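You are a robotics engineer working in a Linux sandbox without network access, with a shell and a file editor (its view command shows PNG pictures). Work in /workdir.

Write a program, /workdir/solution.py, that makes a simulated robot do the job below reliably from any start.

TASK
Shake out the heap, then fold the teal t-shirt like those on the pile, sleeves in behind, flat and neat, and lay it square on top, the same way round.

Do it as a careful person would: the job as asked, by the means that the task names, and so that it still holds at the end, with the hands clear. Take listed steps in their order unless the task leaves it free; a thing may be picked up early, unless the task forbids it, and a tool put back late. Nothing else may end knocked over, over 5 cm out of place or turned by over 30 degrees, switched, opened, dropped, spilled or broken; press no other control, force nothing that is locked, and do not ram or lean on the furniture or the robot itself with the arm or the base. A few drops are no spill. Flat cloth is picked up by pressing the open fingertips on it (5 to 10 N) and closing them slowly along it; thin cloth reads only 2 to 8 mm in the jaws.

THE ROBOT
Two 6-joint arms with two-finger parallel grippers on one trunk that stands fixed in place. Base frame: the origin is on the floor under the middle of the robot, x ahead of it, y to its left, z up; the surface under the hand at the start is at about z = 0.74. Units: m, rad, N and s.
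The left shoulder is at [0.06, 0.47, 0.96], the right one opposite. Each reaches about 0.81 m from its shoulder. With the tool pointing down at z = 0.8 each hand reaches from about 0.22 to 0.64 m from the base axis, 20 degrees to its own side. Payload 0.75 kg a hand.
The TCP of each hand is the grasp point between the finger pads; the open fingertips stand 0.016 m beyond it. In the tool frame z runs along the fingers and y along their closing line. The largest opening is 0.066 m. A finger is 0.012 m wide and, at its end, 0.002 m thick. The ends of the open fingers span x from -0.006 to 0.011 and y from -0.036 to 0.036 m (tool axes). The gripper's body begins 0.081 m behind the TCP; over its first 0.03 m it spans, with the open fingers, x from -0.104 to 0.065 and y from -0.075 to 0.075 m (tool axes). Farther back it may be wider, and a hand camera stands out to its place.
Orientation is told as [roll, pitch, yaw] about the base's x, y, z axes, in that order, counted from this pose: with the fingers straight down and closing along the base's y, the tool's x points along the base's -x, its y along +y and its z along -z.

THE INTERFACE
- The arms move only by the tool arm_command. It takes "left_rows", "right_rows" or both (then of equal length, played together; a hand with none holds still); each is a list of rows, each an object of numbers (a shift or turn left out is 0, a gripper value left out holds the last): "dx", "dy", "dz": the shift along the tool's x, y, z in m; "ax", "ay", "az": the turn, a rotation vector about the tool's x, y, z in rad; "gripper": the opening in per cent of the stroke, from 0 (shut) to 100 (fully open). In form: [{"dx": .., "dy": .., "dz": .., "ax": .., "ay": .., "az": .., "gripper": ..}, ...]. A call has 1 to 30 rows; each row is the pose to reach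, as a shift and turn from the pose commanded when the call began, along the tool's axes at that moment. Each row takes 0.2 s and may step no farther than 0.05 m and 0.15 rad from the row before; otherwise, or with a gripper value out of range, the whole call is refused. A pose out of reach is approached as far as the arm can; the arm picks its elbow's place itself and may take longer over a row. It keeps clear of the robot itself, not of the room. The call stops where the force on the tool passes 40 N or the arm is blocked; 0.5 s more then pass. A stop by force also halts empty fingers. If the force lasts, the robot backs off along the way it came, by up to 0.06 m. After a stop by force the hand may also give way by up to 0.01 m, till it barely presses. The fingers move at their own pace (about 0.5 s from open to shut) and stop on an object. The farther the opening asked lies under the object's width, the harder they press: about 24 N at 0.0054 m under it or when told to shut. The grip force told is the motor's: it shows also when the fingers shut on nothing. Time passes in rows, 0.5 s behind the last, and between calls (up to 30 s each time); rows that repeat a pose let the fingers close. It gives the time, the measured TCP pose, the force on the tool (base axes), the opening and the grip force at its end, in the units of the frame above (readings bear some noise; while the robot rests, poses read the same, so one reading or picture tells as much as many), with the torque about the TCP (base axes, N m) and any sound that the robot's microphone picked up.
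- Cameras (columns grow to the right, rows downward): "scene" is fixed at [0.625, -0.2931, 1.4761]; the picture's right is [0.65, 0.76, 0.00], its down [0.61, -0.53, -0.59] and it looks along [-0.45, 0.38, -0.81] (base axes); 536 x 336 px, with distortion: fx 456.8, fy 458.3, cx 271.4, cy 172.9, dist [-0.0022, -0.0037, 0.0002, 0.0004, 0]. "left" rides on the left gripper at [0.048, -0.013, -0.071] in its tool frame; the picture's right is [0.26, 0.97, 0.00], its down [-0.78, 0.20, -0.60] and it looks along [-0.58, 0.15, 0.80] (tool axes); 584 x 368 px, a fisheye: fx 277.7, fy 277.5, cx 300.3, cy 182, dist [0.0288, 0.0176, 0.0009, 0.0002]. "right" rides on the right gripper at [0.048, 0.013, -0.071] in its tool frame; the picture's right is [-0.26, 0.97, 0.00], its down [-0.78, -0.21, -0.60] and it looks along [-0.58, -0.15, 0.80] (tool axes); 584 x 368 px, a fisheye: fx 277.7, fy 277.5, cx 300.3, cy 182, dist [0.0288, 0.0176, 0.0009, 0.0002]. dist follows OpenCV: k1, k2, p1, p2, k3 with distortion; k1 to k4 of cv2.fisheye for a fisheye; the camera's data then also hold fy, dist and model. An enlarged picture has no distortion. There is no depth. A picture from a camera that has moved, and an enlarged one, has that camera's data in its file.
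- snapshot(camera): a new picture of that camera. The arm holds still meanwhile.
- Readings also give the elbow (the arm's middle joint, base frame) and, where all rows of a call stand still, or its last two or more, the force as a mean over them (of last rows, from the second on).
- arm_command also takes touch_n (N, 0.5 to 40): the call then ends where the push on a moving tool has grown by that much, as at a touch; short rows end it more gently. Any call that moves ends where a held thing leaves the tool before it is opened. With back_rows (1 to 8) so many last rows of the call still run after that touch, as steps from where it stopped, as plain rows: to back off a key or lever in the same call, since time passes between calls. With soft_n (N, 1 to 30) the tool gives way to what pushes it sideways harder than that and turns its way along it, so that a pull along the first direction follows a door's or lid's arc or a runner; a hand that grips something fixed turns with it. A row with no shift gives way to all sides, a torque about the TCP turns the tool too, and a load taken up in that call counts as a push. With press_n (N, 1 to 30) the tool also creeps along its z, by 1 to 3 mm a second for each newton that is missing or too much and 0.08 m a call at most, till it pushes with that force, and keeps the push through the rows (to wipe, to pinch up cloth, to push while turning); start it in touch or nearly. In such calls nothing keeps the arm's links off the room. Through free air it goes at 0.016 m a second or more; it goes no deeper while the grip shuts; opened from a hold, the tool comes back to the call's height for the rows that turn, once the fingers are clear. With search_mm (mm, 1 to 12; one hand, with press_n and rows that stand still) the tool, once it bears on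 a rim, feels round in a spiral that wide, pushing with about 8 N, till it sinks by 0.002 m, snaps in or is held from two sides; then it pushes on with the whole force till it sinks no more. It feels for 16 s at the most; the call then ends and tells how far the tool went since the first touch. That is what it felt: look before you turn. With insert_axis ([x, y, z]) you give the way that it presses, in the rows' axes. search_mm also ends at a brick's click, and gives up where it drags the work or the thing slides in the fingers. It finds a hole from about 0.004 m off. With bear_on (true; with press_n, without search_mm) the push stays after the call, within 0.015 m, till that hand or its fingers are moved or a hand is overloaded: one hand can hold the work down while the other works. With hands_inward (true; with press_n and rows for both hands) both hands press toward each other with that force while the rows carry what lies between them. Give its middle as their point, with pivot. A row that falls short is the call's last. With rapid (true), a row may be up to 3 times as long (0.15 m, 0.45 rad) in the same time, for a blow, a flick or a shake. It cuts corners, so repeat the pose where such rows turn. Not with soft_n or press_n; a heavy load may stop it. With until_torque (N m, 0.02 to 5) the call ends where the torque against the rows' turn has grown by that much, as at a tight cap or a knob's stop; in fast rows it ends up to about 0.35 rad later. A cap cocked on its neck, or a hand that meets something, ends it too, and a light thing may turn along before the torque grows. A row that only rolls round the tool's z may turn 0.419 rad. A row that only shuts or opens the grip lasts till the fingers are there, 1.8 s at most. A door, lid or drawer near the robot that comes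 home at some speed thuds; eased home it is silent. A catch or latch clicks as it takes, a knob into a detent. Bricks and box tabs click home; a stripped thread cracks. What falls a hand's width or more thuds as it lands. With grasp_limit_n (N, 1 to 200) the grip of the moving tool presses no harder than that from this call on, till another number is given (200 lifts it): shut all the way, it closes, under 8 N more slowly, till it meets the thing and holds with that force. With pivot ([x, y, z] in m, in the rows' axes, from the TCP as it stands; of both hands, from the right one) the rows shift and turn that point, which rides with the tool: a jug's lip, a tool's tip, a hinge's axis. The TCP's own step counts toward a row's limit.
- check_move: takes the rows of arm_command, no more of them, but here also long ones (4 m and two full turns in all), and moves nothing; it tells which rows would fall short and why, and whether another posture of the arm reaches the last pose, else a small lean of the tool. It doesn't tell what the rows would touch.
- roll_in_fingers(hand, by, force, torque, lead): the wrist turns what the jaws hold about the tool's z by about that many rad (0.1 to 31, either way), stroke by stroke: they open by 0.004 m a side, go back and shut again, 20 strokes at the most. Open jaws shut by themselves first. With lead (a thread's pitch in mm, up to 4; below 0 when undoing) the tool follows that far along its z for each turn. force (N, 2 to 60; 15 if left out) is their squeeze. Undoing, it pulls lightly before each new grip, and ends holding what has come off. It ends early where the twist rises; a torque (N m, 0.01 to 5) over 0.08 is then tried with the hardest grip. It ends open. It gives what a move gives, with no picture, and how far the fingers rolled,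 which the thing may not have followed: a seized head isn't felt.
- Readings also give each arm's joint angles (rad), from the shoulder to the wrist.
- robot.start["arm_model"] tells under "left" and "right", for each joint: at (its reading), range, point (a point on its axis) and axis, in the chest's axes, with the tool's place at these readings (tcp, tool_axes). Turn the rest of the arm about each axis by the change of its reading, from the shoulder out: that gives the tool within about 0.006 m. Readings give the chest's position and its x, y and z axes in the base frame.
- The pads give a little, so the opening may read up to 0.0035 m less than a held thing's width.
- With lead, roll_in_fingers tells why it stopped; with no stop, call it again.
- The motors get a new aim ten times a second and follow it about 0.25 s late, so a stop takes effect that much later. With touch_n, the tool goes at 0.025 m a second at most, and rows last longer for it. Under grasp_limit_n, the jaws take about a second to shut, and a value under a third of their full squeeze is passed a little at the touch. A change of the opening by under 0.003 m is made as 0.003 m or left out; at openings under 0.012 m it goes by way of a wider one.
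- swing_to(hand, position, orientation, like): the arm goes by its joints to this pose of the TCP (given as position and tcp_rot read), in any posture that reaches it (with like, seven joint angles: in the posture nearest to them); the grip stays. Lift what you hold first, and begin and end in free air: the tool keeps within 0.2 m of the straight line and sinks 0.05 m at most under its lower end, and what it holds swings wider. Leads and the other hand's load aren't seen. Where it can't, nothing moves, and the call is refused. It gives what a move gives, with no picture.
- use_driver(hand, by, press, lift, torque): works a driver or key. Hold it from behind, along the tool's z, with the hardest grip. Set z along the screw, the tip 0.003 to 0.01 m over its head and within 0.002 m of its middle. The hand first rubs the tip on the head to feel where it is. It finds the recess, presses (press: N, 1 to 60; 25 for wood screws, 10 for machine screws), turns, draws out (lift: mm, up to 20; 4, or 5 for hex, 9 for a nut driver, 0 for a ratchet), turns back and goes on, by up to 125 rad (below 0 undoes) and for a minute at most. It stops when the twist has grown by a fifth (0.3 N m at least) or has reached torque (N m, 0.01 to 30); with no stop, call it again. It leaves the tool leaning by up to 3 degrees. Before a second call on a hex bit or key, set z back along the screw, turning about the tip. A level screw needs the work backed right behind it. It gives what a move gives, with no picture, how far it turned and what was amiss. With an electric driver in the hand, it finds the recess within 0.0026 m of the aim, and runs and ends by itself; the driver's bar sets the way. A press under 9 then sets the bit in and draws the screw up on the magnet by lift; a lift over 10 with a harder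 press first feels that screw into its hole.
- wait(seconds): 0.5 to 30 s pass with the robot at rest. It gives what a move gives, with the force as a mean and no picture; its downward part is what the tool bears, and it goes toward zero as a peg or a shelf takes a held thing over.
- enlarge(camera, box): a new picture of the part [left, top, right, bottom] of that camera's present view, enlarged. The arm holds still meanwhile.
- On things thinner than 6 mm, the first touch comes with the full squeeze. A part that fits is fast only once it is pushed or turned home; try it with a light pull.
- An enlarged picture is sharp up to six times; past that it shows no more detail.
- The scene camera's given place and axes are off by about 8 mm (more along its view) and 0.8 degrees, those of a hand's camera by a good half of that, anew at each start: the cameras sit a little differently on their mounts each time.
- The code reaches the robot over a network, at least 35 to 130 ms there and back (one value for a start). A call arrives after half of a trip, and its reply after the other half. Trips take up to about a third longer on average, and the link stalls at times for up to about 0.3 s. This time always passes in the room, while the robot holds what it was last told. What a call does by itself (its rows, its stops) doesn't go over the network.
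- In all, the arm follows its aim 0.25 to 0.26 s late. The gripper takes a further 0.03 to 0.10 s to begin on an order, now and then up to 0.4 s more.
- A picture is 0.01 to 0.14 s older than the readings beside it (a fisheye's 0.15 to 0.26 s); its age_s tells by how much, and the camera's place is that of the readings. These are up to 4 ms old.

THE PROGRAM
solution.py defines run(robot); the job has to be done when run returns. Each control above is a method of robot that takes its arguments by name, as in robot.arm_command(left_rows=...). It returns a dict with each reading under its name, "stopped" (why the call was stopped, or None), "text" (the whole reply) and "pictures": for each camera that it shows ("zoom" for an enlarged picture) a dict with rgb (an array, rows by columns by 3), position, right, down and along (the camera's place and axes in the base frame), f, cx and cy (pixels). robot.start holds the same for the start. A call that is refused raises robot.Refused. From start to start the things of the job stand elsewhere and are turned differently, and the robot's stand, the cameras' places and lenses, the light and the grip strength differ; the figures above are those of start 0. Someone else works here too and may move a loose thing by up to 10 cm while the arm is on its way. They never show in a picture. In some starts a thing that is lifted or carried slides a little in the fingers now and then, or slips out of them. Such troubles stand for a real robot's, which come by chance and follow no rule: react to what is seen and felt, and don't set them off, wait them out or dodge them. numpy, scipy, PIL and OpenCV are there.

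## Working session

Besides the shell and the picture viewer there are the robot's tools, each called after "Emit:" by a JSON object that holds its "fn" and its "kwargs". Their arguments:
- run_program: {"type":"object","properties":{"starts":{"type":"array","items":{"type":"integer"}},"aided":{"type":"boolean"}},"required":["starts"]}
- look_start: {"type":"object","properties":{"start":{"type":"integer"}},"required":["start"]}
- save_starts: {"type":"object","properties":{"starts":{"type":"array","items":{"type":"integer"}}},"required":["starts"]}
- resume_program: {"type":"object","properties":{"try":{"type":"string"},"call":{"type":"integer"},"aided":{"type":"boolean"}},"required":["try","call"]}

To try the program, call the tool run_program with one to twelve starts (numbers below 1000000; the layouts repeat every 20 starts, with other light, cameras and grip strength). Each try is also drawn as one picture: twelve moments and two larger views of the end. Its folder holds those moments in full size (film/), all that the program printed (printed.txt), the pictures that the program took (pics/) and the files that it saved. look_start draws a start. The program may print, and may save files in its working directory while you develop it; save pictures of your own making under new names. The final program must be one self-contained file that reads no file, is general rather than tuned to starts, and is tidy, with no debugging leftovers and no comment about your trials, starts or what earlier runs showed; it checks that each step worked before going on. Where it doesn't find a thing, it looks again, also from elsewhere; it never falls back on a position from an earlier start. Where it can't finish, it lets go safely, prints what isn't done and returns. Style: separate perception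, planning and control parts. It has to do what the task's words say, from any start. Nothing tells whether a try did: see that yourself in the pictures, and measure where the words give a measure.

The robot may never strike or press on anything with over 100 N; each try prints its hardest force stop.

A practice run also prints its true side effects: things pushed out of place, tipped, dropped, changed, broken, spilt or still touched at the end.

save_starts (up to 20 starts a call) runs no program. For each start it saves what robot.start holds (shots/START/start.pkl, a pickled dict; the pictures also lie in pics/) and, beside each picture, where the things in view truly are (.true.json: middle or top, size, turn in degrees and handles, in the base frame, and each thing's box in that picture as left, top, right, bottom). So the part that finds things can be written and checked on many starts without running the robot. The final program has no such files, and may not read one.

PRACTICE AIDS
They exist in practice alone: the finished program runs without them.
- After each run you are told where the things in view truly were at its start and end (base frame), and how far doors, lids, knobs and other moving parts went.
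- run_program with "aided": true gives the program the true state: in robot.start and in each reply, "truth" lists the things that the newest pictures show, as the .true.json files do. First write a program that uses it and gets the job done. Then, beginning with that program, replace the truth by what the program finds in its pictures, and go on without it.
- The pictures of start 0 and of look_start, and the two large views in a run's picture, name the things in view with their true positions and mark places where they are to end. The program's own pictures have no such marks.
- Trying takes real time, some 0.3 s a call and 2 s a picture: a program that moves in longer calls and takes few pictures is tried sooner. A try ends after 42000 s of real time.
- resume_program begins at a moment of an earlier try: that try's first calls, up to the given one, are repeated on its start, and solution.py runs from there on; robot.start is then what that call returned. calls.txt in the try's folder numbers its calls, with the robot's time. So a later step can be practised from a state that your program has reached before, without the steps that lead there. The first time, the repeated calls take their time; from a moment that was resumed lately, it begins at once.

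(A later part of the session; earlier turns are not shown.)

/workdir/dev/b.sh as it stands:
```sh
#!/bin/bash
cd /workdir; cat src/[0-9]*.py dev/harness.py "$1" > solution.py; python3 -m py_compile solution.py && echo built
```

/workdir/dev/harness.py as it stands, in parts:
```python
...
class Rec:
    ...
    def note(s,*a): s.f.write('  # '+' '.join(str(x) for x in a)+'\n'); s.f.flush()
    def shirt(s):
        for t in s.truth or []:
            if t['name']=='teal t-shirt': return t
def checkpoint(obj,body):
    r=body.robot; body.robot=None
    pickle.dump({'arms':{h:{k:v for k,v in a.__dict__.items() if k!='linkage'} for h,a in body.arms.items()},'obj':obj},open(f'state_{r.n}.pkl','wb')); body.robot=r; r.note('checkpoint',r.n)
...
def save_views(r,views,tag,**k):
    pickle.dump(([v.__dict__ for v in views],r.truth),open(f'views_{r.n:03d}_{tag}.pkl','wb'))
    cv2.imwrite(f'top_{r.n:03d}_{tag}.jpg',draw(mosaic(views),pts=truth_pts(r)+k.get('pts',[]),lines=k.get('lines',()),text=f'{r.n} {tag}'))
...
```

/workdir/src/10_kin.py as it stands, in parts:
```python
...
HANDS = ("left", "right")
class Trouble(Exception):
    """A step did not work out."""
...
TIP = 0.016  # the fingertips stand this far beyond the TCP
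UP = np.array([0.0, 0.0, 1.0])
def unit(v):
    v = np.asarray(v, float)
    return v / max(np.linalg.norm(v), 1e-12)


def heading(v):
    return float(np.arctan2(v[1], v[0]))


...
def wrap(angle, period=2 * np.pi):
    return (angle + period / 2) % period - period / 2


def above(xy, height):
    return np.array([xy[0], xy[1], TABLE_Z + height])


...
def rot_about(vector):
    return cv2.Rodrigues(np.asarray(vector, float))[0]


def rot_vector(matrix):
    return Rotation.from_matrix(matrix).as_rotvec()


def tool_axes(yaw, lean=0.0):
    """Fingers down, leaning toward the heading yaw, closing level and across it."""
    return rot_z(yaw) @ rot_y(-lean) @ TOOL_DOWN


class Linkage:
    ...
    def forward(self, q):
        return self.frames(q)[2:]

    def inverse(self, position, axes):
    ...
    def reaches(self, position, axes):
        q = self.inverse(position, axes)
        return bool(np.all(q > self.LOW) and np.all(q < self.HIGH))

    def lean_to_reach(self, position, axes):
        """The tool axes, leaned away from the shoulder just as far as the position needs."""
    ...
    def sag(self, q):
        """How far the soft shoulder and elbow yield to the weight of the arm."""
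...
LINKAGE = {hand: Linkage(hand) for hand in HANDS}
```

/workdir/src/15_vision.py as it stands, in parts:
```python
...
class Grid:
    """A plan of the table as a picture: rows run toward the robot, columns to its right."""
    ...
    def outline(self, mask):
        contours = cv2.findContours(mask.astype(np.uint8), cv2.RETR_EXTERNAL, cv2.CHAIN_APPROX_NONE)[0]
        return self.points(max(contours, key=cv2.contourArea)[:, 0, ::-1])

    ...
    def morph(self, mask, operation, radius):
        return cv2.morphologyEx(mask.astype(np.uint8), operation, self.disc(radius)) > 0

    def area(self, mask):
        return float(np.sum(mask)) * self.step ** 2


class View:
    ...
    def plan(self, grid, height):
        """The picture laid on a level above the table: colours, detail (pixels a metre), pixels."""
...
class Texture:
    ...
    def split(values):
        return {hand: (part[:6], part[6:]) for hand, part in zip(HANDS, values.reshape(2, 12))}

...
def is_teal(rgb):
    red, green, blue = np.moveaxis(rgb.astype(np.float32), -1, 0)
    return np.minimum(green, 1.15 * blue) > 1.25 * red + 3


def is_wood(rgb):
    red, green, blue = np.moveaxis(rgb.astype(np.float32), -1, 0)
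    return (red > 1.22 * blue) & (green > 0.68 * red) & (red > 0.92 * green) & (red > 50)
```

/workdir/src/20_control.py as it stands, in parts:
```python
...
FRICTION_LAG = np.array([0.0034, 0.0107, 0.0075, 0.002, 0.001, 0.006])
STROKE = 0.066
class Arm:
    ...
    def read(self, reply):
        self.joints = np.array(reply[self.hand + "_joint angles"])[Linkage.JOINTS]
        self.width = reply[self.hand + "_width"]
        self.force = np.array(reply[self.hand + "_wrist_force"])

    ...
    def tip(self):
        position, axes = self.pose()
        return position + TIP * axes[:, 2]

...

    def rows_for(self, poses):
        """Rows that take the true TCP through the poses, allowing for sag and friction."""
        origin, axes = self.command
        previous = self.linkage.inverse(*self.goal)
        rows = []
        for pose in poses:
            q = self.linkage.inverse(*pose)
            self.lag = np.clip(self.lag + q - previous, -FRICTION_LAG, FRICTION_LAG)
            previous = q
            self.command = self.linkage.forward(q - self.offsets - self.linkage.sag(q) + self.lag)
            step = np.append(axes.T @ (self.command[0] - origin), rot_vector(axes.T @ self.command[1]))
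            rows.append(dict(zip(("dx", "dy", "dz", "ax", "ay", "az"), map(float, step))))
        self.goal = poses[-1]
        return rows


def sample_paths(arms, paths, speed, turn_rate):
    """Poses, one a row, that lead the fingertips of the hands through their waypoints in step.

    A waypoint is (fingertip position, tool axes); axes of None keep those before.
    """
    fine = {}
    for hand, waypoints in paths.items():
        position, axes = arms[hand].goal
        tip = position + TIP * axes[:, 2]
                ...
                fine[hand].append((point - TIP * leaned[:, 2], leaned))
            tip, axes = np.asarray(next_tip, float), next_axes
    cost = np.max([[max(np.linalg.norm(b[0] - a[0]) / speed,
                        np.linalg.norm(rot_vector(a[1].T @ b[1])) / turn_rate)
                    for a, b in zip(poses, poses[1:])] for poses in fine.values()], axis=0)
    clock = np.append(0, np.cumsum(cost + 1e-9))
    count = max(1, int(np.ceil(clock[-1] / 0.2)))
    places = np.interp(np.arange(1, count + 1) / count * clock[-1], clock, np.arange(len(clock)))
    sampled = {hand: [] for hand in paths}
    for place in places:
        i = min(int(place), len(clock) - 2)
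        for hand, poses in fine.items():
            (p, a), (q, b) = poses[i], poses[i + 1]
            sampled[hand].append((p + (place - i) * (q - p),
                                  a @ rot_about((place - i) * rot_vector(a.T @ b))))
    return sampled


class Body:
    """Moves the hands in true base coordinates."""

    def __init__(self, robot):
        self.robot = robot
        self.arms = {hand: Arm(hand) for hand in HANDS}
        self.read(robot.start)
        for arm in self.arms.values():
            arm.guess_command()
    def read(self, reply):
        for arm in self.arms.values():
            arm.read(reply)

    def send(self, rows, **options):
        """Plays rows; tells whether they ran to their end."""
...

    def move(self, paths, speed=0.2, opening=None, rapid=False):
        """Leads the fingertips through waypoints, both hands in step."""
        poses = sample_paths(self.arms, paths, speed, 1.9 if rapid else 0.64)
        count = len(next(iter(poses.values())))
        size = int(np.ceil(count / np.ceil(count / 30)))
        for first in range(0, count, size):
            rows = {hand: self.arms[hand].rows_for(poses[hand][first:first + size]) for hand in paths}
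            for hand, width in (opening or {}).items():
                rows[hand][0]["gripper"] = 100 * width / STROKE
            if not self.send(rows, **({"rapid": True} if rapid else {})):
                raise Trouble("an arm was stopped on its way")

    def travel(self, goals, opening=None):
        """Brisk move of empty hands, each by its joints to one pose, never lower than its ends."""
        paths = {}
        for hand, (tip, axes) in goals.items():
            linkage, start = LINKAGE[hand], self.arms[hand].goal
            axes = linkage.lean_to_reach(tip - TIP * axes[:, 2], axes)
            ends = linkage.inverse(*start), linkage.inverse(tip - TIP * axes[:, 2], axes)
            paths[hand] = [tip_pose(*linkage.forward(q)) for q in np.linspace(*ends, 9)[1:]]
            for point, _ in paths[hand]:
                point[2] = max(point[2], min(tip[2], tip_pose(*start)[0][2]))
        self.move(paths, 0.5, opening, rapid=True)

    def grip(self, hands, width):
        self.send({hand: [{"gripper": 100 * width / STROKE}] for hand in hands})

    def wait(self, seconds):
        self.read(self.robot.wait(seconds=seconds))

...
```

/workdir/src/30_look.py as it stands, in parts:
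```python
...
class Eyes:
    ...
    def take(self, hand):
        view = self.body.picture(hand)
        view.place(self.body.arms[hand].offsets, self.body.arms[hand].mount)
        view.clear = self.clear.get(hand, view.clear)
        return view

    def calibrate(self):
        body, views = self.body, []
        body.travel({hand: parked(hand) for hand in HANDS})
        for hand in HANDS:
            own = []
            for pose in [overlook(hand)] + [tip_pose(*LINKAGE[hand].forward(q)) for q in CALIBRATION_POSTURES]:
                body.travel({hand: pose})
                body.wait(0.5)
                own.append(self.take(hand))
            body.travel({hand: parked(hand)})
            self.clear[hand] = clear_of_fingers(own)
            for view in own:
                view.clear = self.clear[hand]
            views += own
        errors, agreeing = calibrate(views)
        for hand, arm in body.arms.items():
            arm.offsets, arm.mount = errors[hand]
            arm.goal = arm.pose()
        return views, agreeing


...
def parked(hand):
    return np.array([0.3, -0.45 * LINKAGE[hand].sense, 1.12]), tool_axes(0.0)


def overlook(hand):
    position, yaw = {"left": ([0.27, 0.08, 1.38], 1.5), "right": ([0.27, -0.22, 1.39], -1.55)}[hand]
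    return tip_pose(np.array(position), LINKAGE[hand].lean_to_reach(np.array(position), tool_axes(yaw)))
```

Emit:
{"fn": "run_program", "kwargs": {"starts": [5,2,10], "aided": true}}

```text
start 5: the program crashed; ended at 84 s after 66 calls; force stops 0; side effects: none; picture: runs/005_start5/film.png
truly, at the start (base frame, m): teal t-shirt middle [0.475, -0.086, 0.771], its own corners (two of the hem, then the upper outer ends) [[0.466, -0.126, 0.741], [0.447, -0.076, 0.742], [0.463, 0.034, 0.741], [0.531, -0.123, 0.741]], the middle of its top edge [0.475, -0.062, 0.783], 20% lying open; folded teal t-shirt middle [0.475, 0.277, 0.771], turned -94.0 degrees; folded teal t-shirt middle [0.485, 0.276, 0.75], turned -97.0 degrees
truly, at the end (base frame, m): teal t-shirt middle [0.475, -0.086, 0.771], its own corners (two of the hem, then the upper outer ends) [[0.466, -0.126, 0.741], [0.447, -0.076, 0.742], [0.463, 0.034, 0.741], [0.531, -0.123, 0.741]], the middle of its top edge [0.475, -0.062, 0.783], 20% lying open; folded teal t-shirt middle [0.475, 0.277, 0.771], turned -94.0 degrees; folded teal t-shirt middle [0.485, 0.276, 0.75], turned -97.0 degrees
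Traceback (most recent call last):
  File "solution.py", line 628, in run
    pinch(body,{h:(xy,R)}); body.move({h:[(above(xy,0.15),None)]},opening={h:0.066}); r.note(body.arms[h].tip())
                            ~~~~~~~~~^^^^^^^^^^^^^^^^^^^^^^^^^^^^^^^^^^^^^^^^^^^^^^^
  File "solution.py", line 479, in move
    if not self.send(rows, **({"rapid": True} if rapid else {})):
           ~~~~~~~~~^^^^^^^^^^^^^^^^^^^^^^^^^^^^^^^^^^^^^^^^^^^^
  File "solution.py", line 459, in send
    reply = self.robot.arm_command(**{hand + "_rows": r for hand, r in rows.items()}, **options)
  File "solution.py", line 564, in f
    t=time.time(); o=getattr(s._r,name)(**k); s.n+=1; s.clock=o.get('clock',s.clock)
                     ~~~~~~~~~~~~~~~~~~^^^^^
Refused: row 1 steps farther than a row can; nothing moved

start 2: the program crashed; ended at 106 s after 81 calls; force stops 0; side effects: none; picture: runs/005_start2/film.png
truly, at the start (base frame, m): teal t-shirt middle [0.455, -0.054, 0.771], its own corners (two of the hem, then the upper outer ends) [[0.464, -0.014, 0.741], [0.483, -0.064, 0.742], [0.467, -0.174, 0.741], [0.399, -0.017, 0.741]], the middle of its top edge [0.455, -0.078, 0.783], 20% lying open; folded teal t-shirt middle [0.479, 0.263, 0.771], turned -107.0 degrees; folded teal t-shirt middle [0.489, 0.265, 0.75], turned -109.0 degrees
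truly, at the end (base frame, m): teal t-shirt middle [0.455, -0.054, 0.771], its own corners (two of the hem, then the upper outer ends) [[0.464, -0.014, 0.741], [0.483, -0.064, 0.742], [0.467, -0.174, 0.741], [0.399, -0.017, 0.741]], the middle of its top edge [0.455, -0.078, 0.783], 20% lying open; folded teal t-shirt middle [0.479, 0.263, 0.771], turned -107.0 degrees; spotted cloth middle [0.632, 0.521, 0.755], its own corners [[0.768, 0.591, 0.741], [0.553, 0.601, 0.741], [0.505, 0.443, 0.741], [0.748, 0.454, 0.742]], 38% lying open
Traceback (most recent call last):
  File "solution.py", line 628, in run
    pinch(body,{h:(xy,R)}); body.move({h:[(above(xy,0.15),None)]},opening={h:0.066}); r.note(body.arms[h].tip())
                            ~~~~~~~~~^^^^^^^^^^^^^^^^^^^^^^^^^^^^^^^^^^^^^^^^^^^^^^^
  File "solution.py", line 479, in move
    if not self.send(rows, **({"rapid": True} if rapid else {})):
           ~~~~~~~~~^^^^^^^^^^^^^^^^^^^^^^^^^^^^^^^^^^^^^^^^^^^^
  File "solution.py", line 459, in send
    reply = self.robot.arm_command(**{hand + "_rows": r for hand, r in rows.items()}, **options)
  File "solution.py", line 564, in f
    t=time.time(); o=getattr(s._r,name)(**k); s.n+=1; s.clock=o.get('clock',s.clock)
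                     ~~~~~~~~~~~~~~~~~~^^^^^
Refused: row 1 steps farther than a row can; nothing moved

start 10: the program crashed; ended at 84 s after 66 calls; force stops 0; side effects: none; picture: runs/005_start10/film.png
truly, at the start (base frame, m): teal t-shirt middle [0.467, -0.079, 0.772], its own corners (two of the hem, then the upper outer ends) [[0.554, -0.071, 0.742], [0.481, -0.084, 0.741], [0.421, 0.019, 0.741], [0.525, -0.155, 0.741]], the middle of its top edge [0.379, -0.056, 0.742], 21% lying open; folded teal t-shirt middle [0.453, 0.283, 0.771], turned -59.0 degrees; folded teal t-shirt middle [0.459, 0.288, 0.75], turned -61.0 degrees
truly, at the end (base frame, m): teal t-shirt middle [0.467, -0.079, 0.772], its own corners (two of the hem, then the upper outer ends) [[0.554, -0.071, 0.742], [0.481, -0.084, 0.741], [0.421, 0.019, 0.741], [0.525, -0.155, 0.741]], the middle of its top edge [0.379, -0.056, 0.742], 21% lying open; folded teal t-shirt middle [0.453, 0.283, 0.771], turned -59.0 degrees; folded teal t-shirt middle [0.459, 0.288, 0.75], turned -61.0 degrees
Traceback (most recent call last):
  File "solution.py", line 628, in run
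    pinch(body,{h:(xy,R)}); body.move({h:[(above(xy,0.15),None)]},opening={h:0.066}); r.note(body.arms[h].tip())
                            ~~~~~~~~~^^^^^^^^^^^^^^^^^^^^^^^^^^^^^^^^^^^^^^^^^^^^^^^
  File "solution.py", line 479, in move
    if not self.send(rows, **({"rapid": True} if rapid else {})):
           ~~~~~~~~~^^^^^^^^^^^^^^^^^^^^^^^^^^^^^^^^^^^^^^^^^^^^
  File "solution.py", line 459, in send
    reply = self.robot.arm_command(**{hand + "_rows": r for hand, r in rows.items()}, **options)
  File "solution.py", line 564, in f
    t=time.time(); o=getattr(s._r,name)(**k); s.n+=1; s.clock=o.get('clock',s.clock)
                     ~~~~~~~~~~~~~~~~~~^^^^^
Refused: row 1 steps farther than a row can; nothing moved
```

```bash
cd /workdir; head -1 runs/005_start2/log.txt; tail -n +56 runs/005_start2/log.txt | cut -c1-330; tail -n 9 runs/005_start5/log.txt | cut -c1-200; grep cal runs/005_start{5,10}/log.txt; ls runs/005_start2
```

```text
  # /workdir/runs/005_start2 True 2
55 wait t=50.6 real=1 seconds=0.5 
56 snapshot t=50.6 real=1 camera=right 
57 arm_command t=51.7 real=1 rapid=True | r n=2 [0.3022, -0.4493, 1.1335] F=[0.7, 0.9, 1.5] w=0.066 
  # cal 0.9038461538461539 77.92095160484314 [(array([ 0.027,  0.01 , -0.009, -0.08 , -0.033, -0.032]), array([-0.   , -0.002,  0.001, -0.004, -0.001,  0.007])), (array([ 0.011,  0.006, -0.01 , -0.039, -0.023, -0.015]), array([-0.002, -0.002, -0.   ,  0.   ,  0.003, -0.007]))]
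58 arm_command t=75.3 real=12 rapid=True | l n=6 [0.2663, 0.0878, 1.3725] F=[-1.2, 1.8, -2.6] w=0.066 | r n=6 [0.2657, -0.2201, 1.3797] F=[-0.8, -0.2, -2.8] w=0.066 
59 snapshot t=75.3 real=1 camera=left 
60 snapshot t=75.3 real=1 camera=right 
  # checkpoint 60
61 arm_command t=77.3 real=1 rapid=True | l n=6 [0.2927, 0.4441, 1.1389] F=[2.3, -0.6, 0.9] w=0.066 | r n=6 [0.2941, -0.445, 1.1348] F=[1.2, -0.7, 0.9] w=0.066 
62 arm_command t=78.9 real=1 rapid=True | l n=5 [0.2894, 0.1103, 0.8811] F=[-2.0, 1.9, -0.2] w=0.04 
63 arm_command t=80.1 real=1  | l n=3 [0.2927, 0.11, 0.766] F=[0.1, -0.6, 1.1] w=0.04 
  # tips [array([0.298, 0.103, 0.747])]
64 arm_command t=81.4 real=1 press_n=6 | l n=4 [0.2931, 0.11, 0.7589] F=[-2.5, 4.0, 13.3] w=0.04 
  # tips [array([0.298, 0.104, 0.74 ])]
65 arm_command t=83.2 real=1  | l n=6 [0.2981, 0.1122, 0.7586] F=[-0.1, 5.5, 12.5] w=0.0 
  # tips [array([0.303, 0.106, 0.74 ])]
66 arm_command t=84.6 real=1  | l n=4 [0.2904, 0.104, 0.9006] F=[0.0, -0.4, -1.3] w=0.066 
  # [0.298 0.099 0.882]
67 arm_command t=86.0 real=1 rapid=True | l n=4 [0.6522, 0.1215, 0.8759] F=[-4.1, 2.6, -0.2] w=0.0398 
68 arm_command t=87.2 real=1  | l n=3 [0.6539, 0.1213, 0.7609] F=[-3.6, 2.7, 2.2] w=0.0398 
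  # tips [array([0.662, 0.104, 0.749])]
69 arm_command t=88.5 real=1 press_n=6 | l n=4 [0.6618, 0.1165, 0.7573] F=[-7.1, 4.4, 4.7] w=0.0398 
  # tips [array([0.67 , 0.099, 0.746])]
70 arm_command t=91.6 real=2  | l n=6 [0.6602, 0.1105, 0.7572] F=[-3.5, 0.2, 1.8] w=0.0 
  # tips [array([0.668, 0.092, 0.746])]
71 arm_command t=93.0 real=1  | l n=4 [0.6503, 0.1189, 0.8895] F=[-0.2, -1.0, -0.9] w=0.0658 
  # [0.661 0.103 0.878]
72 arm_command t=94.4 real=1 rapid=True | r n=4 [0.2932, -0.3059, 0.8723] F=[-0.4, -0.3, 1.4] w=0.04 
73 arm_command t=95.6 real=1  | r n=3 [0.2938, -0.3062, 0.7583] F=[0.6, -0.4, 0.4] w=0.04 
  # tips [array([ 0.301, -0.302,  0.742])]
74 arm_command t=96.9 real=1 press_n=6 | r n=4 [0.2939, -0.306, 0.7568] F=[-1.0, -2.6, 14.5] w=0.0398 
  # tips [array([ 0.301, -0.302,  0.74 ])]
75 arm_command t=98.7 real=1  | r n=6 [0.2922, -0.3047, 0.7567] F=[-1.5, 0.9, 7.3] w=0.0 
  # tips [array([ 0.299, -0.3  ,  0.74 ])]
76 arm_command t=100.1 real=1  | r n=4 [0.2929, -0.3023, 0.9059] F=[-0.9, -0.5, -1.7] w=0.0658 
  # [ 0.302 -0.3    0.891]
77 arm_command t=101.5 real=1 rapid=True | r n=4 [0.6356, -0.3144, 0.8694] F=[-2.0, -0.8, 0.2] w=0.0398 
78 arm_command t=102.7 real=1  | r n=3 [0.6377, -0.3151, 0.7574] F=[-2.4, -0.5, 2.9] w=0.0398 
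  # tips [array([ 0.65 , -0.31 ,  0.744])]
79 arm_command t=104.0 real=1 press_n=6 | r n=4 [0.6379, -0.3151, 0.7572] F=[-8.0, -2.4, 8.8] w=0.0398 
  # tips [array([ 0.65 , -0.31 ,  0.744])]
80 arm_command t=105.8 real=1  | r n=6 [0.6413, -0.3278, 0.7568] F=[-4.7, -4.6, 7.2] w=0.0 
  # tips [array([ 0.654, -0.322,  0.743])]
  # checkpoint 60
61 arm_command t=77.5 real=1 rapid=True | l n=6 [0.3029, 0.4502, 1.1382] F=[2.3, 1.2, 0.7] w=0.0661 | r n=6 [0.3013, -0.4555, 1.138] F=[2.9, 0.4, 2.1] w=0.0661 
62 arm_command t=79.3 real=1 rapid=True | l n=5 [0.294, 0.0976, 0.8774] F=[-1.2, 2.1, -0.2] w=0.04 
63 arm_command t=80.5 real=1  | l n=3 [0.2949, 0.0962, 0.7617] F=[0.3, -0.7, -0.1] w=0.04 
  # tips [array([0.293, 0.099, 0.745])]
64 arm_command t=81.9 real=1 press_n=6 | l n=4 [0.2944, 0.0965, 0.7566] F=[-2.6, 3.6, 11.2] w=0.0398 
  # tips [array([0.293, 0.1  , 0.74 ])]
65 arm_command t=83.8 real=2  | l n=6 [0.2919, 0.0946, 0.7565] F=[-4.0, 1.6, 10.7] w=0.0 
  # tips [array([0.291, 0.098, 0.74 ])]
runs/005_start5/log.txt:  # cal 0.8837042354630295 74.9490237236023 [(array([-0.006, -0.001,  0.004,  0.012,  0.012, -0.003]), array([ 0.003, -0.006,  0.   , -0.   , -0.   , -0.004])), (array([-0.016,  0.001, -0.   ,  0.051,  0.009, -0.059]), array([ 0.003, -0.002, -0.001, -0.005,  0.   ,  0.002]))]
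runs/005_start10/log.txt:  # cal 0.8911988911988912 76.38717818260193 [(array([ 0.018,  0.005,  0.006, -0.061,  0.005, -0.017]), array([-0.004, -0.002,  0.   ,  0.011,  0.001, -0.005])), (array([ 0.003,  0.003, -0.004,  0.002,  0.026, -0.06 ]), array([ 0.002,  0.001, -0.001, -0.004,  0.003,  0.007]))]
calls.txt
film
film.png
log.pkl
log.txt
pics
printed.txt
solution.py
state_60.pkl
top_057_cal.jpg
top_060_over.jpg
views_057_cal.pkl
views_060_over.pkl
```

View /workdir/runs/005_start2/top_060_over.jpg

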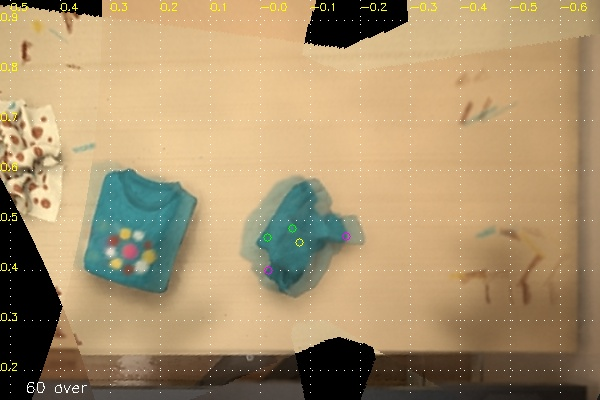

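```bash
cd /workdir; ls runs/005_start2/pics | tail -4; python3 -c "
import cv2,numpy as np,glob
f=sorted(glob.glob('runs/005_start2/pics/*.png'))[-2:]
cv2.imwrite('m.png',np.hstack([cv2.imread(x) for x in f]))"
```

```text
069_left.json
069_left.png
070_right.json
070_right.png
```

View /workdir/m.png

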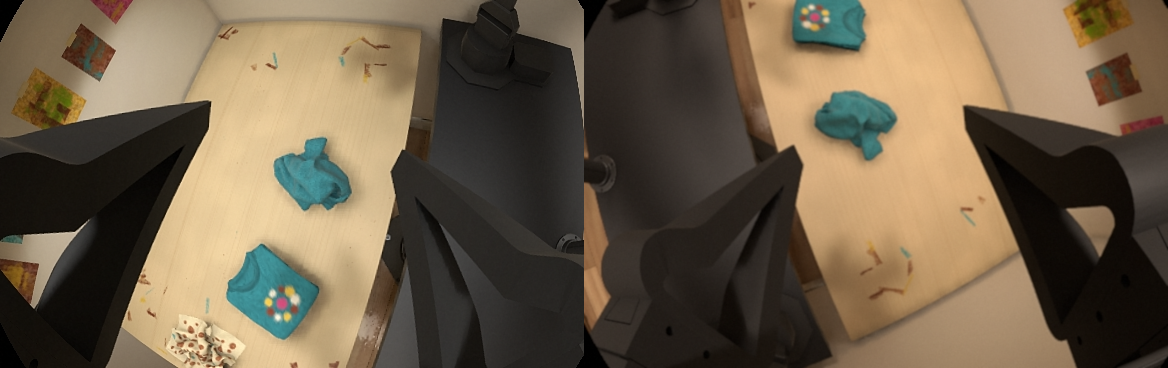

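```bash
cd /workdir; python3 - <<'EOF'
s=open('/workdir/src/20_control.py').read()
a=s.index('    def rows_for('); b=s.index('def sample_paths(')
s=s[:a]+'''    def commands_for(self, poses):
        """Commands that take the true TCP through the poses, allowing for sag and friction."""
        previous, commands = self.linkage.inverse(*self.goal), []
        for pose in poses:
            q = self.linkage.inverse(*pose)
            self.lag = np.clip(self.lag + q - previous, -FRICTION_LAG, FRICTION_LAG)
            previous = q
            commands.append(self.linkage.forward(q - self.offsets - self.linkage.sag(q) + self.lag))
        return commands


def step_between(a, b):
    """Shift and turn from the pose a to the pose b, along the axes of a."""
    return a[1].T @ (b[0] - a[0]), rot_vector(a[1].T @ b[1])


def pose_between(a, b, share):
    return a[0] + share * (b[0] - a[0]), a[1] @ rot_about(share * step_between(a, b)[1])


'''+s[b:]
a=s.index('    sampled = {hand: []'); b=s.index('class Body')
s=s[:a]+'''    spans = np.minimum(places.astype(int), len(clock) - 2)
    return {hand: [pose_between(poses[i], poses[i + 1], place - i) for i, place in zip(spans, places)]
            for hand, poses in fine.items()}


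'''+s[b:]
a=s.index('    def move('); b=s.index('    def travel(')
s=s[:a]+'''    def play(self, poses, opening=None, rapid=False):
        """Takes the TCPs through the poses, one a row; a step too long for a row is split."""
        waiting = {hand: self.arms[hand].commands_for(path) for hand, path in poses.items()}
        longest = np.array([0.049, 0.147]) * (3 if rapid else 1)
        while any(waiting.values()):
            rows = {hand: [] for hand in poses}
            origins = {hand: self.arms[hand].command for hand in poses}
            for _ in range(30):
                if not any(waiting.values()):
                    break
                parts = int(np.ceil(1e-6 + max(
                    np.max(np.linalg.norm(step_between(self.arms[hand].command, queue[0]), axis=1) / longest)
                    for hand, queue in waiting.items())))
                for hand, queue in waiting.items():
                    arm = self.arms[hand]
                    arm.command = queue.pop(0) if parts == 1 else pose_between(arm.command, queue[0], 1 / parts)
                    step = np.concatenate(step_between(origins[hand], arm.command))
                    rows[hand].append(dict(zip(("dx", "dy", "dz", "ax", "ay", "az"), map(float, step))))
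            for hand in poses:
                self.arms[hand].goal = poses[hand][-1]
                if opening and hand in opening:
                    rows[hand][0]["gripper"] = 100 * opening[hand] / STROKE
            if not self.send(rows, **({"rapid": True} if rapid else {})):
                raise Trouble("an arm was stopped on its way")

    def move(self, paths, speed=0.2, opening=None, rest=0):
        """Leads the fingertips through waypoints, both hands in step, and rests for some rows."""
        rapid = speed > 0.22
        poses = sample_paths(self.arms, paths, speed, 1.9 if rapid else 0.64)
        self.play({hand: path + [path[-1]] * rest for hand, path in poses.items()}, opening, rapid)

'''+s[b:]
s=s.replace("def travel(self, goals, opening=None):","def travel(self, goals, opening=None, rest=0):").replace("self.move(paths, 0.5, opening, rapid=True)","self.move(paths, 0.5, opening, rest)")
open('/workdir/src/20_control.py','w').write(s)
s=open('/workdir/src/30_look.py').read()
s=s.replace("""                body.travel({hand: pose})
                body.wait(0.5)
""","""                body.travel({hand: pose}, rest=3)
""")
open('/workdir/src/30_look.py','w').write(s)
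EOF
cat > dev/lib1.py <<'EOF'
PLAN=Grid((0.14,0.94),(-0.66,0.54),0.002)
def level_axes(hand,xy,yaw=None,height=0.0):
    lk=LINKAGE[hand]; rad=heading(np.array(xy)-lk.shoulder[:2])
    yaw=rad if yaw is None else rad+wrap(yaw-rad,np.pi)
    for lean in np.arange(0,0.83,0.04):
        R=tool_axes(yaw,lean)
        if lk.reaches(above(xy,height)-TIP*R[:,2],R): return R
def pinch(body,goals,width=0.05,force=5,nclose=4,hover=0.12):
    body.travel({h:(above(xy,hover),R) for h,(xy,R) in goals.items()},{h:width for h in goals})
    body.move({h:[(above(xy,0.003),R)] for h,(xy,R) in goals.items()})
    body.send({h:[{},{}]+[{'gripper':100*w/STROKE} for w in np.linspace(width,0,nclose+1)[1:]] for h in goals},press_n=force)
    body.robot.note('pinched',[(body.arms[h].tip(),body.arms[h].width) for h in goals])
def teal_map(views,grid=PLAN,height=0.004):
    votes=0;tot=0
    for v in views:
        c,d,_=v.plan(grid,height); t=is_teal(c); w=is_wood(c); d=(d/300)**2
        votes=votes+t*d; tot=tot+(t+2*w)*d
    return votes>0.5*tot
def shirt_mask(views):
    m=PLAN.morph(teal_map(views),cv2.MORPH_OPEN,0.006); m=ndimage.binary_fill_holes(m); lab,n=ndimage.label(m)
    best=max(range(1,n+1),key=lambda i:(lab==i).sum()*(PLAN.xy[lab==i].mean(0)[1]<0.15))
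    return lab==best
def look(body,eyes,tag,hands=HANDS,**k):
    body.travel({h:overlook(h) for h in hands},{h:STROKE for h in hands},rest=2); V=[eyes.take(h) for h in hands]
    m=shirt_mask(V); save_views(body.robot,V,tag,lines=[(PLAN.outline(m),(255,255,255))]); body.robot.note(tag,'area',round(PLAN.area(m),4),body.robot.shirt()); return V,m
def inset(m,p,d=0.022):
    P=PLAN.xy[m]; near=P[np.linalg.norm(P-p,axis=1)<0.05]; return p+d*unit(near.mean(0)-p)
def shake(body,hands,amp=0.1,n=2):
    poses={}
    for h in hands:
        p,R=body.arms[h].goal; poses[h]=[(p+UP*dz,LINKAGE[h].lean_to_reach(p+UP*dz,R)) for dz in [-amp,-amp,0,0]*n]
    body.play(poses,rapid=True)
def radial(h,xy): return tool_axes(heading(np.array(xy)-LINKAGE[h].shoulder[:2]))
EOF
cat dev/lib1.py > dev/e.py; cat >> dev/e.py <<'EOF'
def run(robot):
    r=Rec(robot); body=Body(r); eyes=Eyes(body)
    views,ag=eyes.calibrate(); r.note('cal',ag)
    V,m=look(body,eyes,'heap'); checkpoint(eyes.clear,body)
    O=PLAN.outline(m); c=PLAN.xy[m].mean(0); p=O[np.argmax(np.linalg.norm(O-c,axis=1))]
    for k in range(2):
        g=inset(m,p); body.travel({'left':parked('left')})
        pinch(body,{'right':(g,level_axes('right',g))})
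        top=np.array([0.42,-0.08]); R=radial('right',top)
        body.move({'right':[(above(g,0.3),R),(above(top,0.66),R)]},0.4)
        shake(body,['right']); r.snapshot(camera='scene'); r.note(r.shirt())
        body.move({'right':[(above([0.42,0.0],0.56),R),(above([0.42,-0.3],0.22),radial('right',[0.42,-0.3])),(above([0.42,-0.52],0.04),radial('right',[0.42,-0.5]))]},0.3)
        body.grip(['right'],STROKE)
        V,m=look(body,eyes,f'laid{k}'); checkpoint(eyes.clear,body)
        O=PLAN.outline(m); p=O[np.argmax(O[:,1])]
    a=inset(m,p); b=inset(m,O[np.argmin(O[:,1])])
    pinch(body,{'left':(a,level_axes('left',a)),'right':(b,level_axes('right',b))})
    d=np.linalg.norm(a-b)+0.03; r.note('span',d)
    def both(x,z): return {h:(above([x,-0.2+s*d/2],z),radial(h,[x,-0.2+s*d/2])) for h,s in(('left',1),('right',-1))}
    def path(*k): return {h:[both(*q)[h] for q in k] for h in HANDS}
    body.move(path((0.42,0.5)),0.4); shake(body,HANDS); r.snapshot(camera='scene'); r.note(r.shirt())
    body.move(path((0.62,0.36),(0.3,0.04)),0.3); body.grip(HANDS,STROKE)
    V,m=look(body,eyes,'two'); checkpoint(eyes.clear,body)
EOF
dev/b.sh dev/e.py
```

```text
built
```

Emit:
{"fn": "run_program", "kwargs": {"starts": [5,16,10,7], "aided": true}}

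```text
start 5: the program ran to its end; ended at 147 s after 77 calls; force stops 0; side effects: none; picture: runs/006_start5/film.png
truly, at the start (base frame, m): teal t-shirt middle [0.475, -0.086, 0.771], its own corners (two of the hem, then the upper outer ends) [[0.466, -0.126, 0.741], [0.447, -0.076, 0.742], [0.463, 0.034, 0.741], [0.531, -0.123, 0.741]], the middle of its top edge [0.475, -0.062, 0.783], 20% lying open; folded teal t-shirt middle [0.475, 0.277, 0.771], turned -94.0 degrees; folded teal t-shirt middle [0.485, 0.276, 0.75], turned -97.0 degrees
truly, at the end (base frame, m): teal t-shirt middle [0.361, -0.23, 0.747], its own corners (two of the hem, then the upper outer ends) [[0.274, 0.025, 0.76], [0.434, -0.195, 0.761], [0.298, -0.464, 0.769], [0.55, -0.104, 0.747]], the middle of its top edge [0.465, -0.352, 0.742], 64% lying open

start 16: the program crashed; ended at 115 s after 66 calls; force stops 0; side effects: none; picture: runs/006_start16/film.png
truly, at the start (base frame, m): teal t-shirt middle [0.455, -0.054, 0.771], its own corners (two of the hem, then the upper outer ends) [[0.464, -0.014, 0.741], [0.483, -0.064, 0.742], [0.467, -0.174, 0.741], [0.399, -0.017, 0.741]], the middle of its top edge [0.455, -0.078, 0.783], 20% lying open; folded teal t-shirt middle [0.426, 0.275, 0.771], turned -112.0 degrees; folded teal t-shirt middle [0.435, 0.279, 0.75], turned -114.0 degrees
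truly, at the end (base frame, m): teal t-shirt middle [0.408, -0.307, 0.751], its own corners (two of the hem, then the upper outer ends) [[0.285, -0.383, 0.752], [0.393, -0.509, 0.772], [0.371, -0.181, 0.762], [0.317, -0.163, 0.741]], the middle of its top edge [0.479, -0.142, 0.755], 44% lying open
Traceback (most recent call last):
  File "solution.py", line 676, in run
    pinch(body,{'left':(a,level_axes('left',a)),'right':(b,level_axes('right',b))})
    ~~~~~^^^^^^^^^^^^^^^^^^^^^^^^^^^^^^^^^^^^^^^^^^^^^^^^^^^^^^^^^^^^^^^^^^^^^^^^^^
  File "solution.py", line 635, in pinch
    body.travel({h:(above(xy,hover),R) for h,(xy,R) in goals.items()},{h:width for h in goals})
    ~~~~~~~~~~~^^^^^^^^^^^^^^^^^^^^^^^^^^^^^^^^^^^^^^^^^^^^^^^^^^^^^^^^^^^^^^^^^^^^^^^^^^^^^^^^
  File "solution.py", line 505, in travel
    axes = linkage.lean_to_reach(tip - TIP * axes[:, 2], axes)
                                             ~~~~^^^^^^
TypeError: 'NoneType' object is not subscriptable

start 10: the program ran to its end; ended at 147 s after 77 calls; force stops 0; side effects: none; picture: runs/006_start10/film.png
truly, at the start (base frame, m): teal t-shirt middle [0.467, -0.079, 0.772], its own corners (two of the hem, then the upper outer ends) [[0.554, -0.071, 0.742], [0.481, -0.084, 0.741], [0.421, 0.019, 0.741], [0.525, -0.155, 0.741]], the middle of its top edge [0.379, -0.056, 0.742], 21% lying open; folded teal t-shirt middle [0.453, 0.283, 0.771], turned -59.0 degrees; folded teal t-shirt middle [0.459, 0.288, 0.75], turned -61.0 degrees
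truly, at the end (base frame, m): teal t-shirt middle [0.352, -0.201, 0.751], its own corners (two of the hem, then the upper outer ends) [[0.399, -0.17, 0.742], [0.318, 0.042, 0.762], [0.541, -0.088, 0.743], [0.289, -0.437, 0.753]], the middle of its top edge [0.464, -0.329, 0.742], 56% lying open

start 7: the program ran to its end; ended at 145 s after 77 calls; force stops 0; side effects: none; picture: runs/006_start7/film.png
truly, at the start (base frame, m): teal t-shirt middle [0.463, -0.061, 0.772], its own corners (two of the hem, then the upper outer ends) [[0.376, -0.068, 0.742], [0.449, -0.056, 0.741], [0.509, -0.159, 0.741], [0.405, 0.015, 0.741]], the middle of its top edge [0.551, -0.084, 0.742], 21% lying open; folded teal t-shirt middle [0.422, 0.251, 0.771], turned -101.0 degrees; folded teal t-shirt middle [0.431, 0.249, 0.75], turned -103.0 degrees
truly, at the end (base frame, m): teal t-shirt middle [0.354, -0.235, 0.749], its own corners (two of the hem, then the upper outer ends) [[0.284, 0.023, 0.742], [0.482, -0.147, 0.753], [0.319, -0.38, 0.745], [0.488, -0.197, 0.741]], the middle of its top edge [0.378, -0.405, 0.742], 55% lying open
```

```bash
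cd /workdir; cat > dev/mont.py <<'EOF'
import cv2,sys,glob,numpy as np
# usage: mont.py cols scale patterns...
cols=int(sys.argv[1]); sc=float(sys.argv[2]); F=[f for p in sys.argv[3:] for f in sorted(glob.glob(p))]
I=[]
for f in F:
    im=cv2.imread(f); im=cv2.resize(im,None,fx=sc,fy=sc,interpolation=cv2.INTER_AREA if sc<1 else cv2.INTER_CUBIC)
    if 'start' in f: cv2.putText(im,f.split('start')[1].split('/')[0],(im.shape[1]-50,im.shape[0]-8),0,0.5,(0,255,255))
    I.append(im)
h=max(i.shape[0] for i in I); w=max(i.shape[1] for i in I); R=-(-len(I)//cols); out=np.zeros((R*h,cols*w,3),np.uint8)
for k,i in enumerate(I): out[k//cols*h:k//cols*h+i.shape[0],k%cols*w:k%cols*w+i.shape[1]]=i
cv2.imwrite('m.png',out); print(len(I),out.shape)
EOF
python3 dev/mont.py 3 0.9 'runs/006_start'{5,10,7,16}'/top_*_[lt]*.jpg'; tail -n +40 runs/006_start5/log.txt | cut -c1-220
```

```text
11 (1440, 1620, 3)
  # cal 0.8964259664478483
40 arm_command t=72.0 real=14 rapid=True | l n=8 [0.2685, 0.0794, 1.3806] F=[-0.3, 1.2, -2.7] w=0.0661 | r n=8 [0.2765, -0.2241, 1.3865] F=[0.3, -0.5, -1.2] w=0.0661 
41 snapshot t=72.0 real=1 camera=left 
42 snapshot t=72.0 real=1 camera=right 
  # heap area 0.0276 {'name': 'teal t-shirt', 'centre': [0.475, -0.086, 0.771], 'corners': [[0.347, -0.055, 0.744], [0.474, -0.175, 0.746], [0.583, -0.113, 0.778], [0.468, 0.036, 0.753]], 'top_z': 0.837, 'own_corners': [
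  # checkpoint 42
43 arm_command t=74.0 real=1 rapid=True | l n=6 [0.303, 0.4508, 1.1385] F=[2.0, 0.1, 1.2] w=0.0661 
44 arm_command t=76.1 real=1 rapid=True | r n=7 [0.5651, -0.1059, 0.8722] F=[-5.2, -4.4, -0.2] w=0.0501 
45 arm_command t=77.3 real=5  | r n=3 [0.5674, -0.1034, 0.7638] F=[0.4, 1.1, 2.8] w=0.0501 
46 arm_command t=79.9 real=37 press_n=5 | r n=6 [0.5667, -0.0999, 0.7631] F=[-1.1, 0.6, 6.6] w=0.0078 
  # pinched [(array([ 0.569, -0.1  ,  0.746]), 0.0078)]
47 arm_command t=82.3 real=28 rapid=True | r n=9 [0.4148, -0.0882, 1.3966] F=[2.0, 3.3, 3.4] w=0.0073 
48 arm_command t=85.1 real=36 rapid=True | r n=8 [0.4155, -0.0862, 1.3943] F=[-2.5, -3.1, -4.9] w=0.0073 
49 snapshot t=85.1 real=1 camera=scene 
  # {'name': 'teal t-shirt', 'centre': [0.409, -0.093, 1.232], 'corners': [[0.348, -0.123, 1.084], [0.446, -0.156, 1.055], [0.452, -0.031, 1.303], [0.36, -0.039, 1.154]], 'top_z': 1.411, 'own_corners': [[0.465, -0.066, 1
50 arm_command t=88.8 real=42 rapid=True | r n=15 [0.4257, -0.5125, 0.7937] F=[0.8, 0.0, 1.8] w=0.007 
51 arm_command t=90.0 real=10  | r n=1 [0.4261, -0.5123, 0.7916] F=[2.8, -0.7, 0.4] w=0.0655 
52 arm_command t=92.8 real=11 rapid=True | l n=11 [0.2656, 0.0783, 1.3787] F=[-0.5, 2.5, -3.4] w=0.0661 | r n=11 [0.2729, -0.2257, 1.3927] F=[-0.3, -1.4, -3.8] w=0.0655 
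53 snapshot t=92.8 real=1 camera=left 
54 snapshot t=92.8 real=1 camera=right 
  # laid0 area 0.0364 {'name': 'teal t-shirt', 'centre': [0.381, -0.392, 0.764], 'corners': [[0.317, -0.241, 0.75], [0.361, -0.568, 0.754], [0.395, -0.583, 0.742], [0.429, -0.272, 0.744]], 'top_z': 0.812, 'own_corners': 
  # checkpoint 54
55 arm_command t=94.9 real=1 rapid=True | l n=6 [0.3026, 0.45, 1.1381] F=[1.0, -0.1, 0.8] w=0.0661 
56 arm_command t=96.9 real=1 rapid=True | r n=7 [0.3642, -0.2436, 0.8776] F=[0.0, 0.8, 0.7] w=0.0496 
57 arm_command t=98.1 real=4  | r n=3 [0.3645, -0.2415, 0.7613] F=[0.2, 0.0, 4.9] w=0.0498 
58 arm_command t=105.5 real=78 press_n=5 | r n=6 [0.3662, -0.242, 0.7601] F=[0.6, -0.6, 4.7] w=0.0062 
  # pinched [(array([ 0.365, -0.243,  0.744]), 0.0062)]
59 arm_command t=108.0 real=17 rapid=True | r n=9 [0.4117, -0.0899, 1.401] F=[2.2, 2.6, 3.2] w=0.005 
60 arm_command t=110.8 real=19 rapid=True | r n=8 [0.4112, -0.087, 1.3995] F=[-2.0, -2.2, -5.1] w=0.005 
61 snapshot t=110.8 real=1 camera=scene 
  # {'name': 'teal t-shirt', 'centre': [0.429, -0.081, 1.155], 'corners': [[0.37, -0.042, 1.023], [0.438, -0.164, 0.995], [0.493, -0.106, 1.1], [0.476, -0.02, 1.019]], 'top_z': 1.413, 'own_corners': [[0.417, -0.039, 0.93
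62 arm_command t=114.5 real=21 rapid=True | r n=15 [0.4246, -0.5128, 0.7955] F=[0.3, 0.6, 0.4] w=0.0048 
63 arm_command t=115.7 real=5  | r n=1 [0.4232, -0.5129, 0.7929] F=[0.2, 0.0, 1.0] w=0.0658 
64 arm_command t=118.5 real=2 rapid=True | l n=11 [0.2674, 0.0785, 1.3788] F=[-0.4, 2.3, -4.0] w=0.0661 | r n=11 [0.2694, -0.2257, 1.3924] F=[1.4, 0.7, 1.1] w=0.0658 
65 snapshot t=118.5 real=1 camera=left 
66 snapshot t=118.5 real=1 camera=right 
  # laid1 area 0.0483 {'name': 'teal t-shirt', 'centre': [0.4, -0.309, 0.756], 'corners': [[0.314, -0.106, 0.754], [0.403, -0.537, 0.76], [0.441, -0.529, 0.744], [0.37, -0.097, 0.754]], 'top_z': 0.79, 'own_corners': [[0.
  # checkpoint 66
67 arm_command t=121.0 real=1 rapid=True | l n=8 [0.3426, -0.11, 0.876] F=[-0.3, 0.9, 0.7] w=0.0501 | r n=8 [0.4215, -0.5177, 0.8757] F=[0.2, 0.0, 0.5] w=0.0498 
68 arm_command t=122.2 real=2  | l n=3 [0.3424, -0.1126, 0.7624] F=[-0.1, 1.3, 3.4] w=0.0501 | r n=3 [0.4219, -0.5166, 0.7596] F=[0.6, 0.1, 3.3] w=0.0498 
69 arm_command t=134.3 real=101 press_n=5 | l n=6 [0.3405, -0.1193, 0.7623] F=[1.7, -1.9, 6.6] w=0.0048 | r n=6 [0.4222, -0.5126, 0.7592] F=[0.9, -0.1, 6.3] w=0.0073 
  # pinched [(array([ 0.344, -0.12 ,  0.747]), 0.0048), (array([ 0.421, -0.512,  0.743]), 0.0073)]
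  # span 0.4438739370007825
70 arm_command t=136.7 real=20 rapid=True | l n=7 [0.4159, 0.0231, 1.2428] F=[2.8, -5.5, 2.6] w=0.0048 | r n=7 [0.4172, -0.423, 1.2552] F=[-2.0, 0.2, -2.2] w=0.007 
71 arm_command t=139.6 real=18 rapid=True | l n=8 [0.4153, 0.0233, 1.2442] F=[-3.5, 2.1, -3.6] w=0.0048 | r n=8 [0.4173, -0.4231, 1.2535] F=[-2.9, 0.0, -3.7] w=0.007 
72 snapshot t=139.6 real=1 camera=scene 
  # {'name': 'teal t-shirt', 'centre': [0.424, -0.217, 1.152], 'corners': [[0.388, -0.423, 1.232], [0.431, -0.427, 1.255], [0.443, 0.01, 1.229], [0.41, 0.036, 1.238]], 'top_z': 1.27, 'own_corners': [[0.41, 0.036, 1.238],
73 arm_command t=142.7 real=21 rapid=True | l n=12 [0.3027, 0.0139, 0.7995] F=[1.7, -5.4, -2.1] w=0.0045 | r n=12 [0.3066, -0.4271, 0.7989] F=[1.4, 0.2, -0.5] w=0.007 
74 arm_command t=143.9 real=6  | l n=1 [0.303, 0.015, 0.799] F=[1.6, -1.7, -1.4] w=0.0661 | r n=1 [0.3045, -0.4275, 0.7973] F=[0.1, -0.3, 1.3] w=0.0655 
75 arm_command t=146.5 real=4 rapid=True | l n=10 [0.2684, 0.0854, 1.3912] F=[-1.0, 1.7, -2.8] w=0.0661 | r n=10 [0.2684, -0.2285, 1.3934] F=[-1.1, -0.8, -3.6] w=0.0655 
76 snapshot t=146.5 real=1 camera=left 
77 snapshot t=146.5 real=1 camera=right 
  # two area 0.0876 {'name': 'teal t-shirt', 'centre': [0.361, -0.23, 0.747], 'corners': [[0.258, 0.018, 0.749], [0.279, -0.468, 0.759], [0.443, -0.404, 0.742], [0.547, -0.093, 0.747]], 'top_z': 0.777, 'own_corners': [[0
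  # checkpoint 77
```

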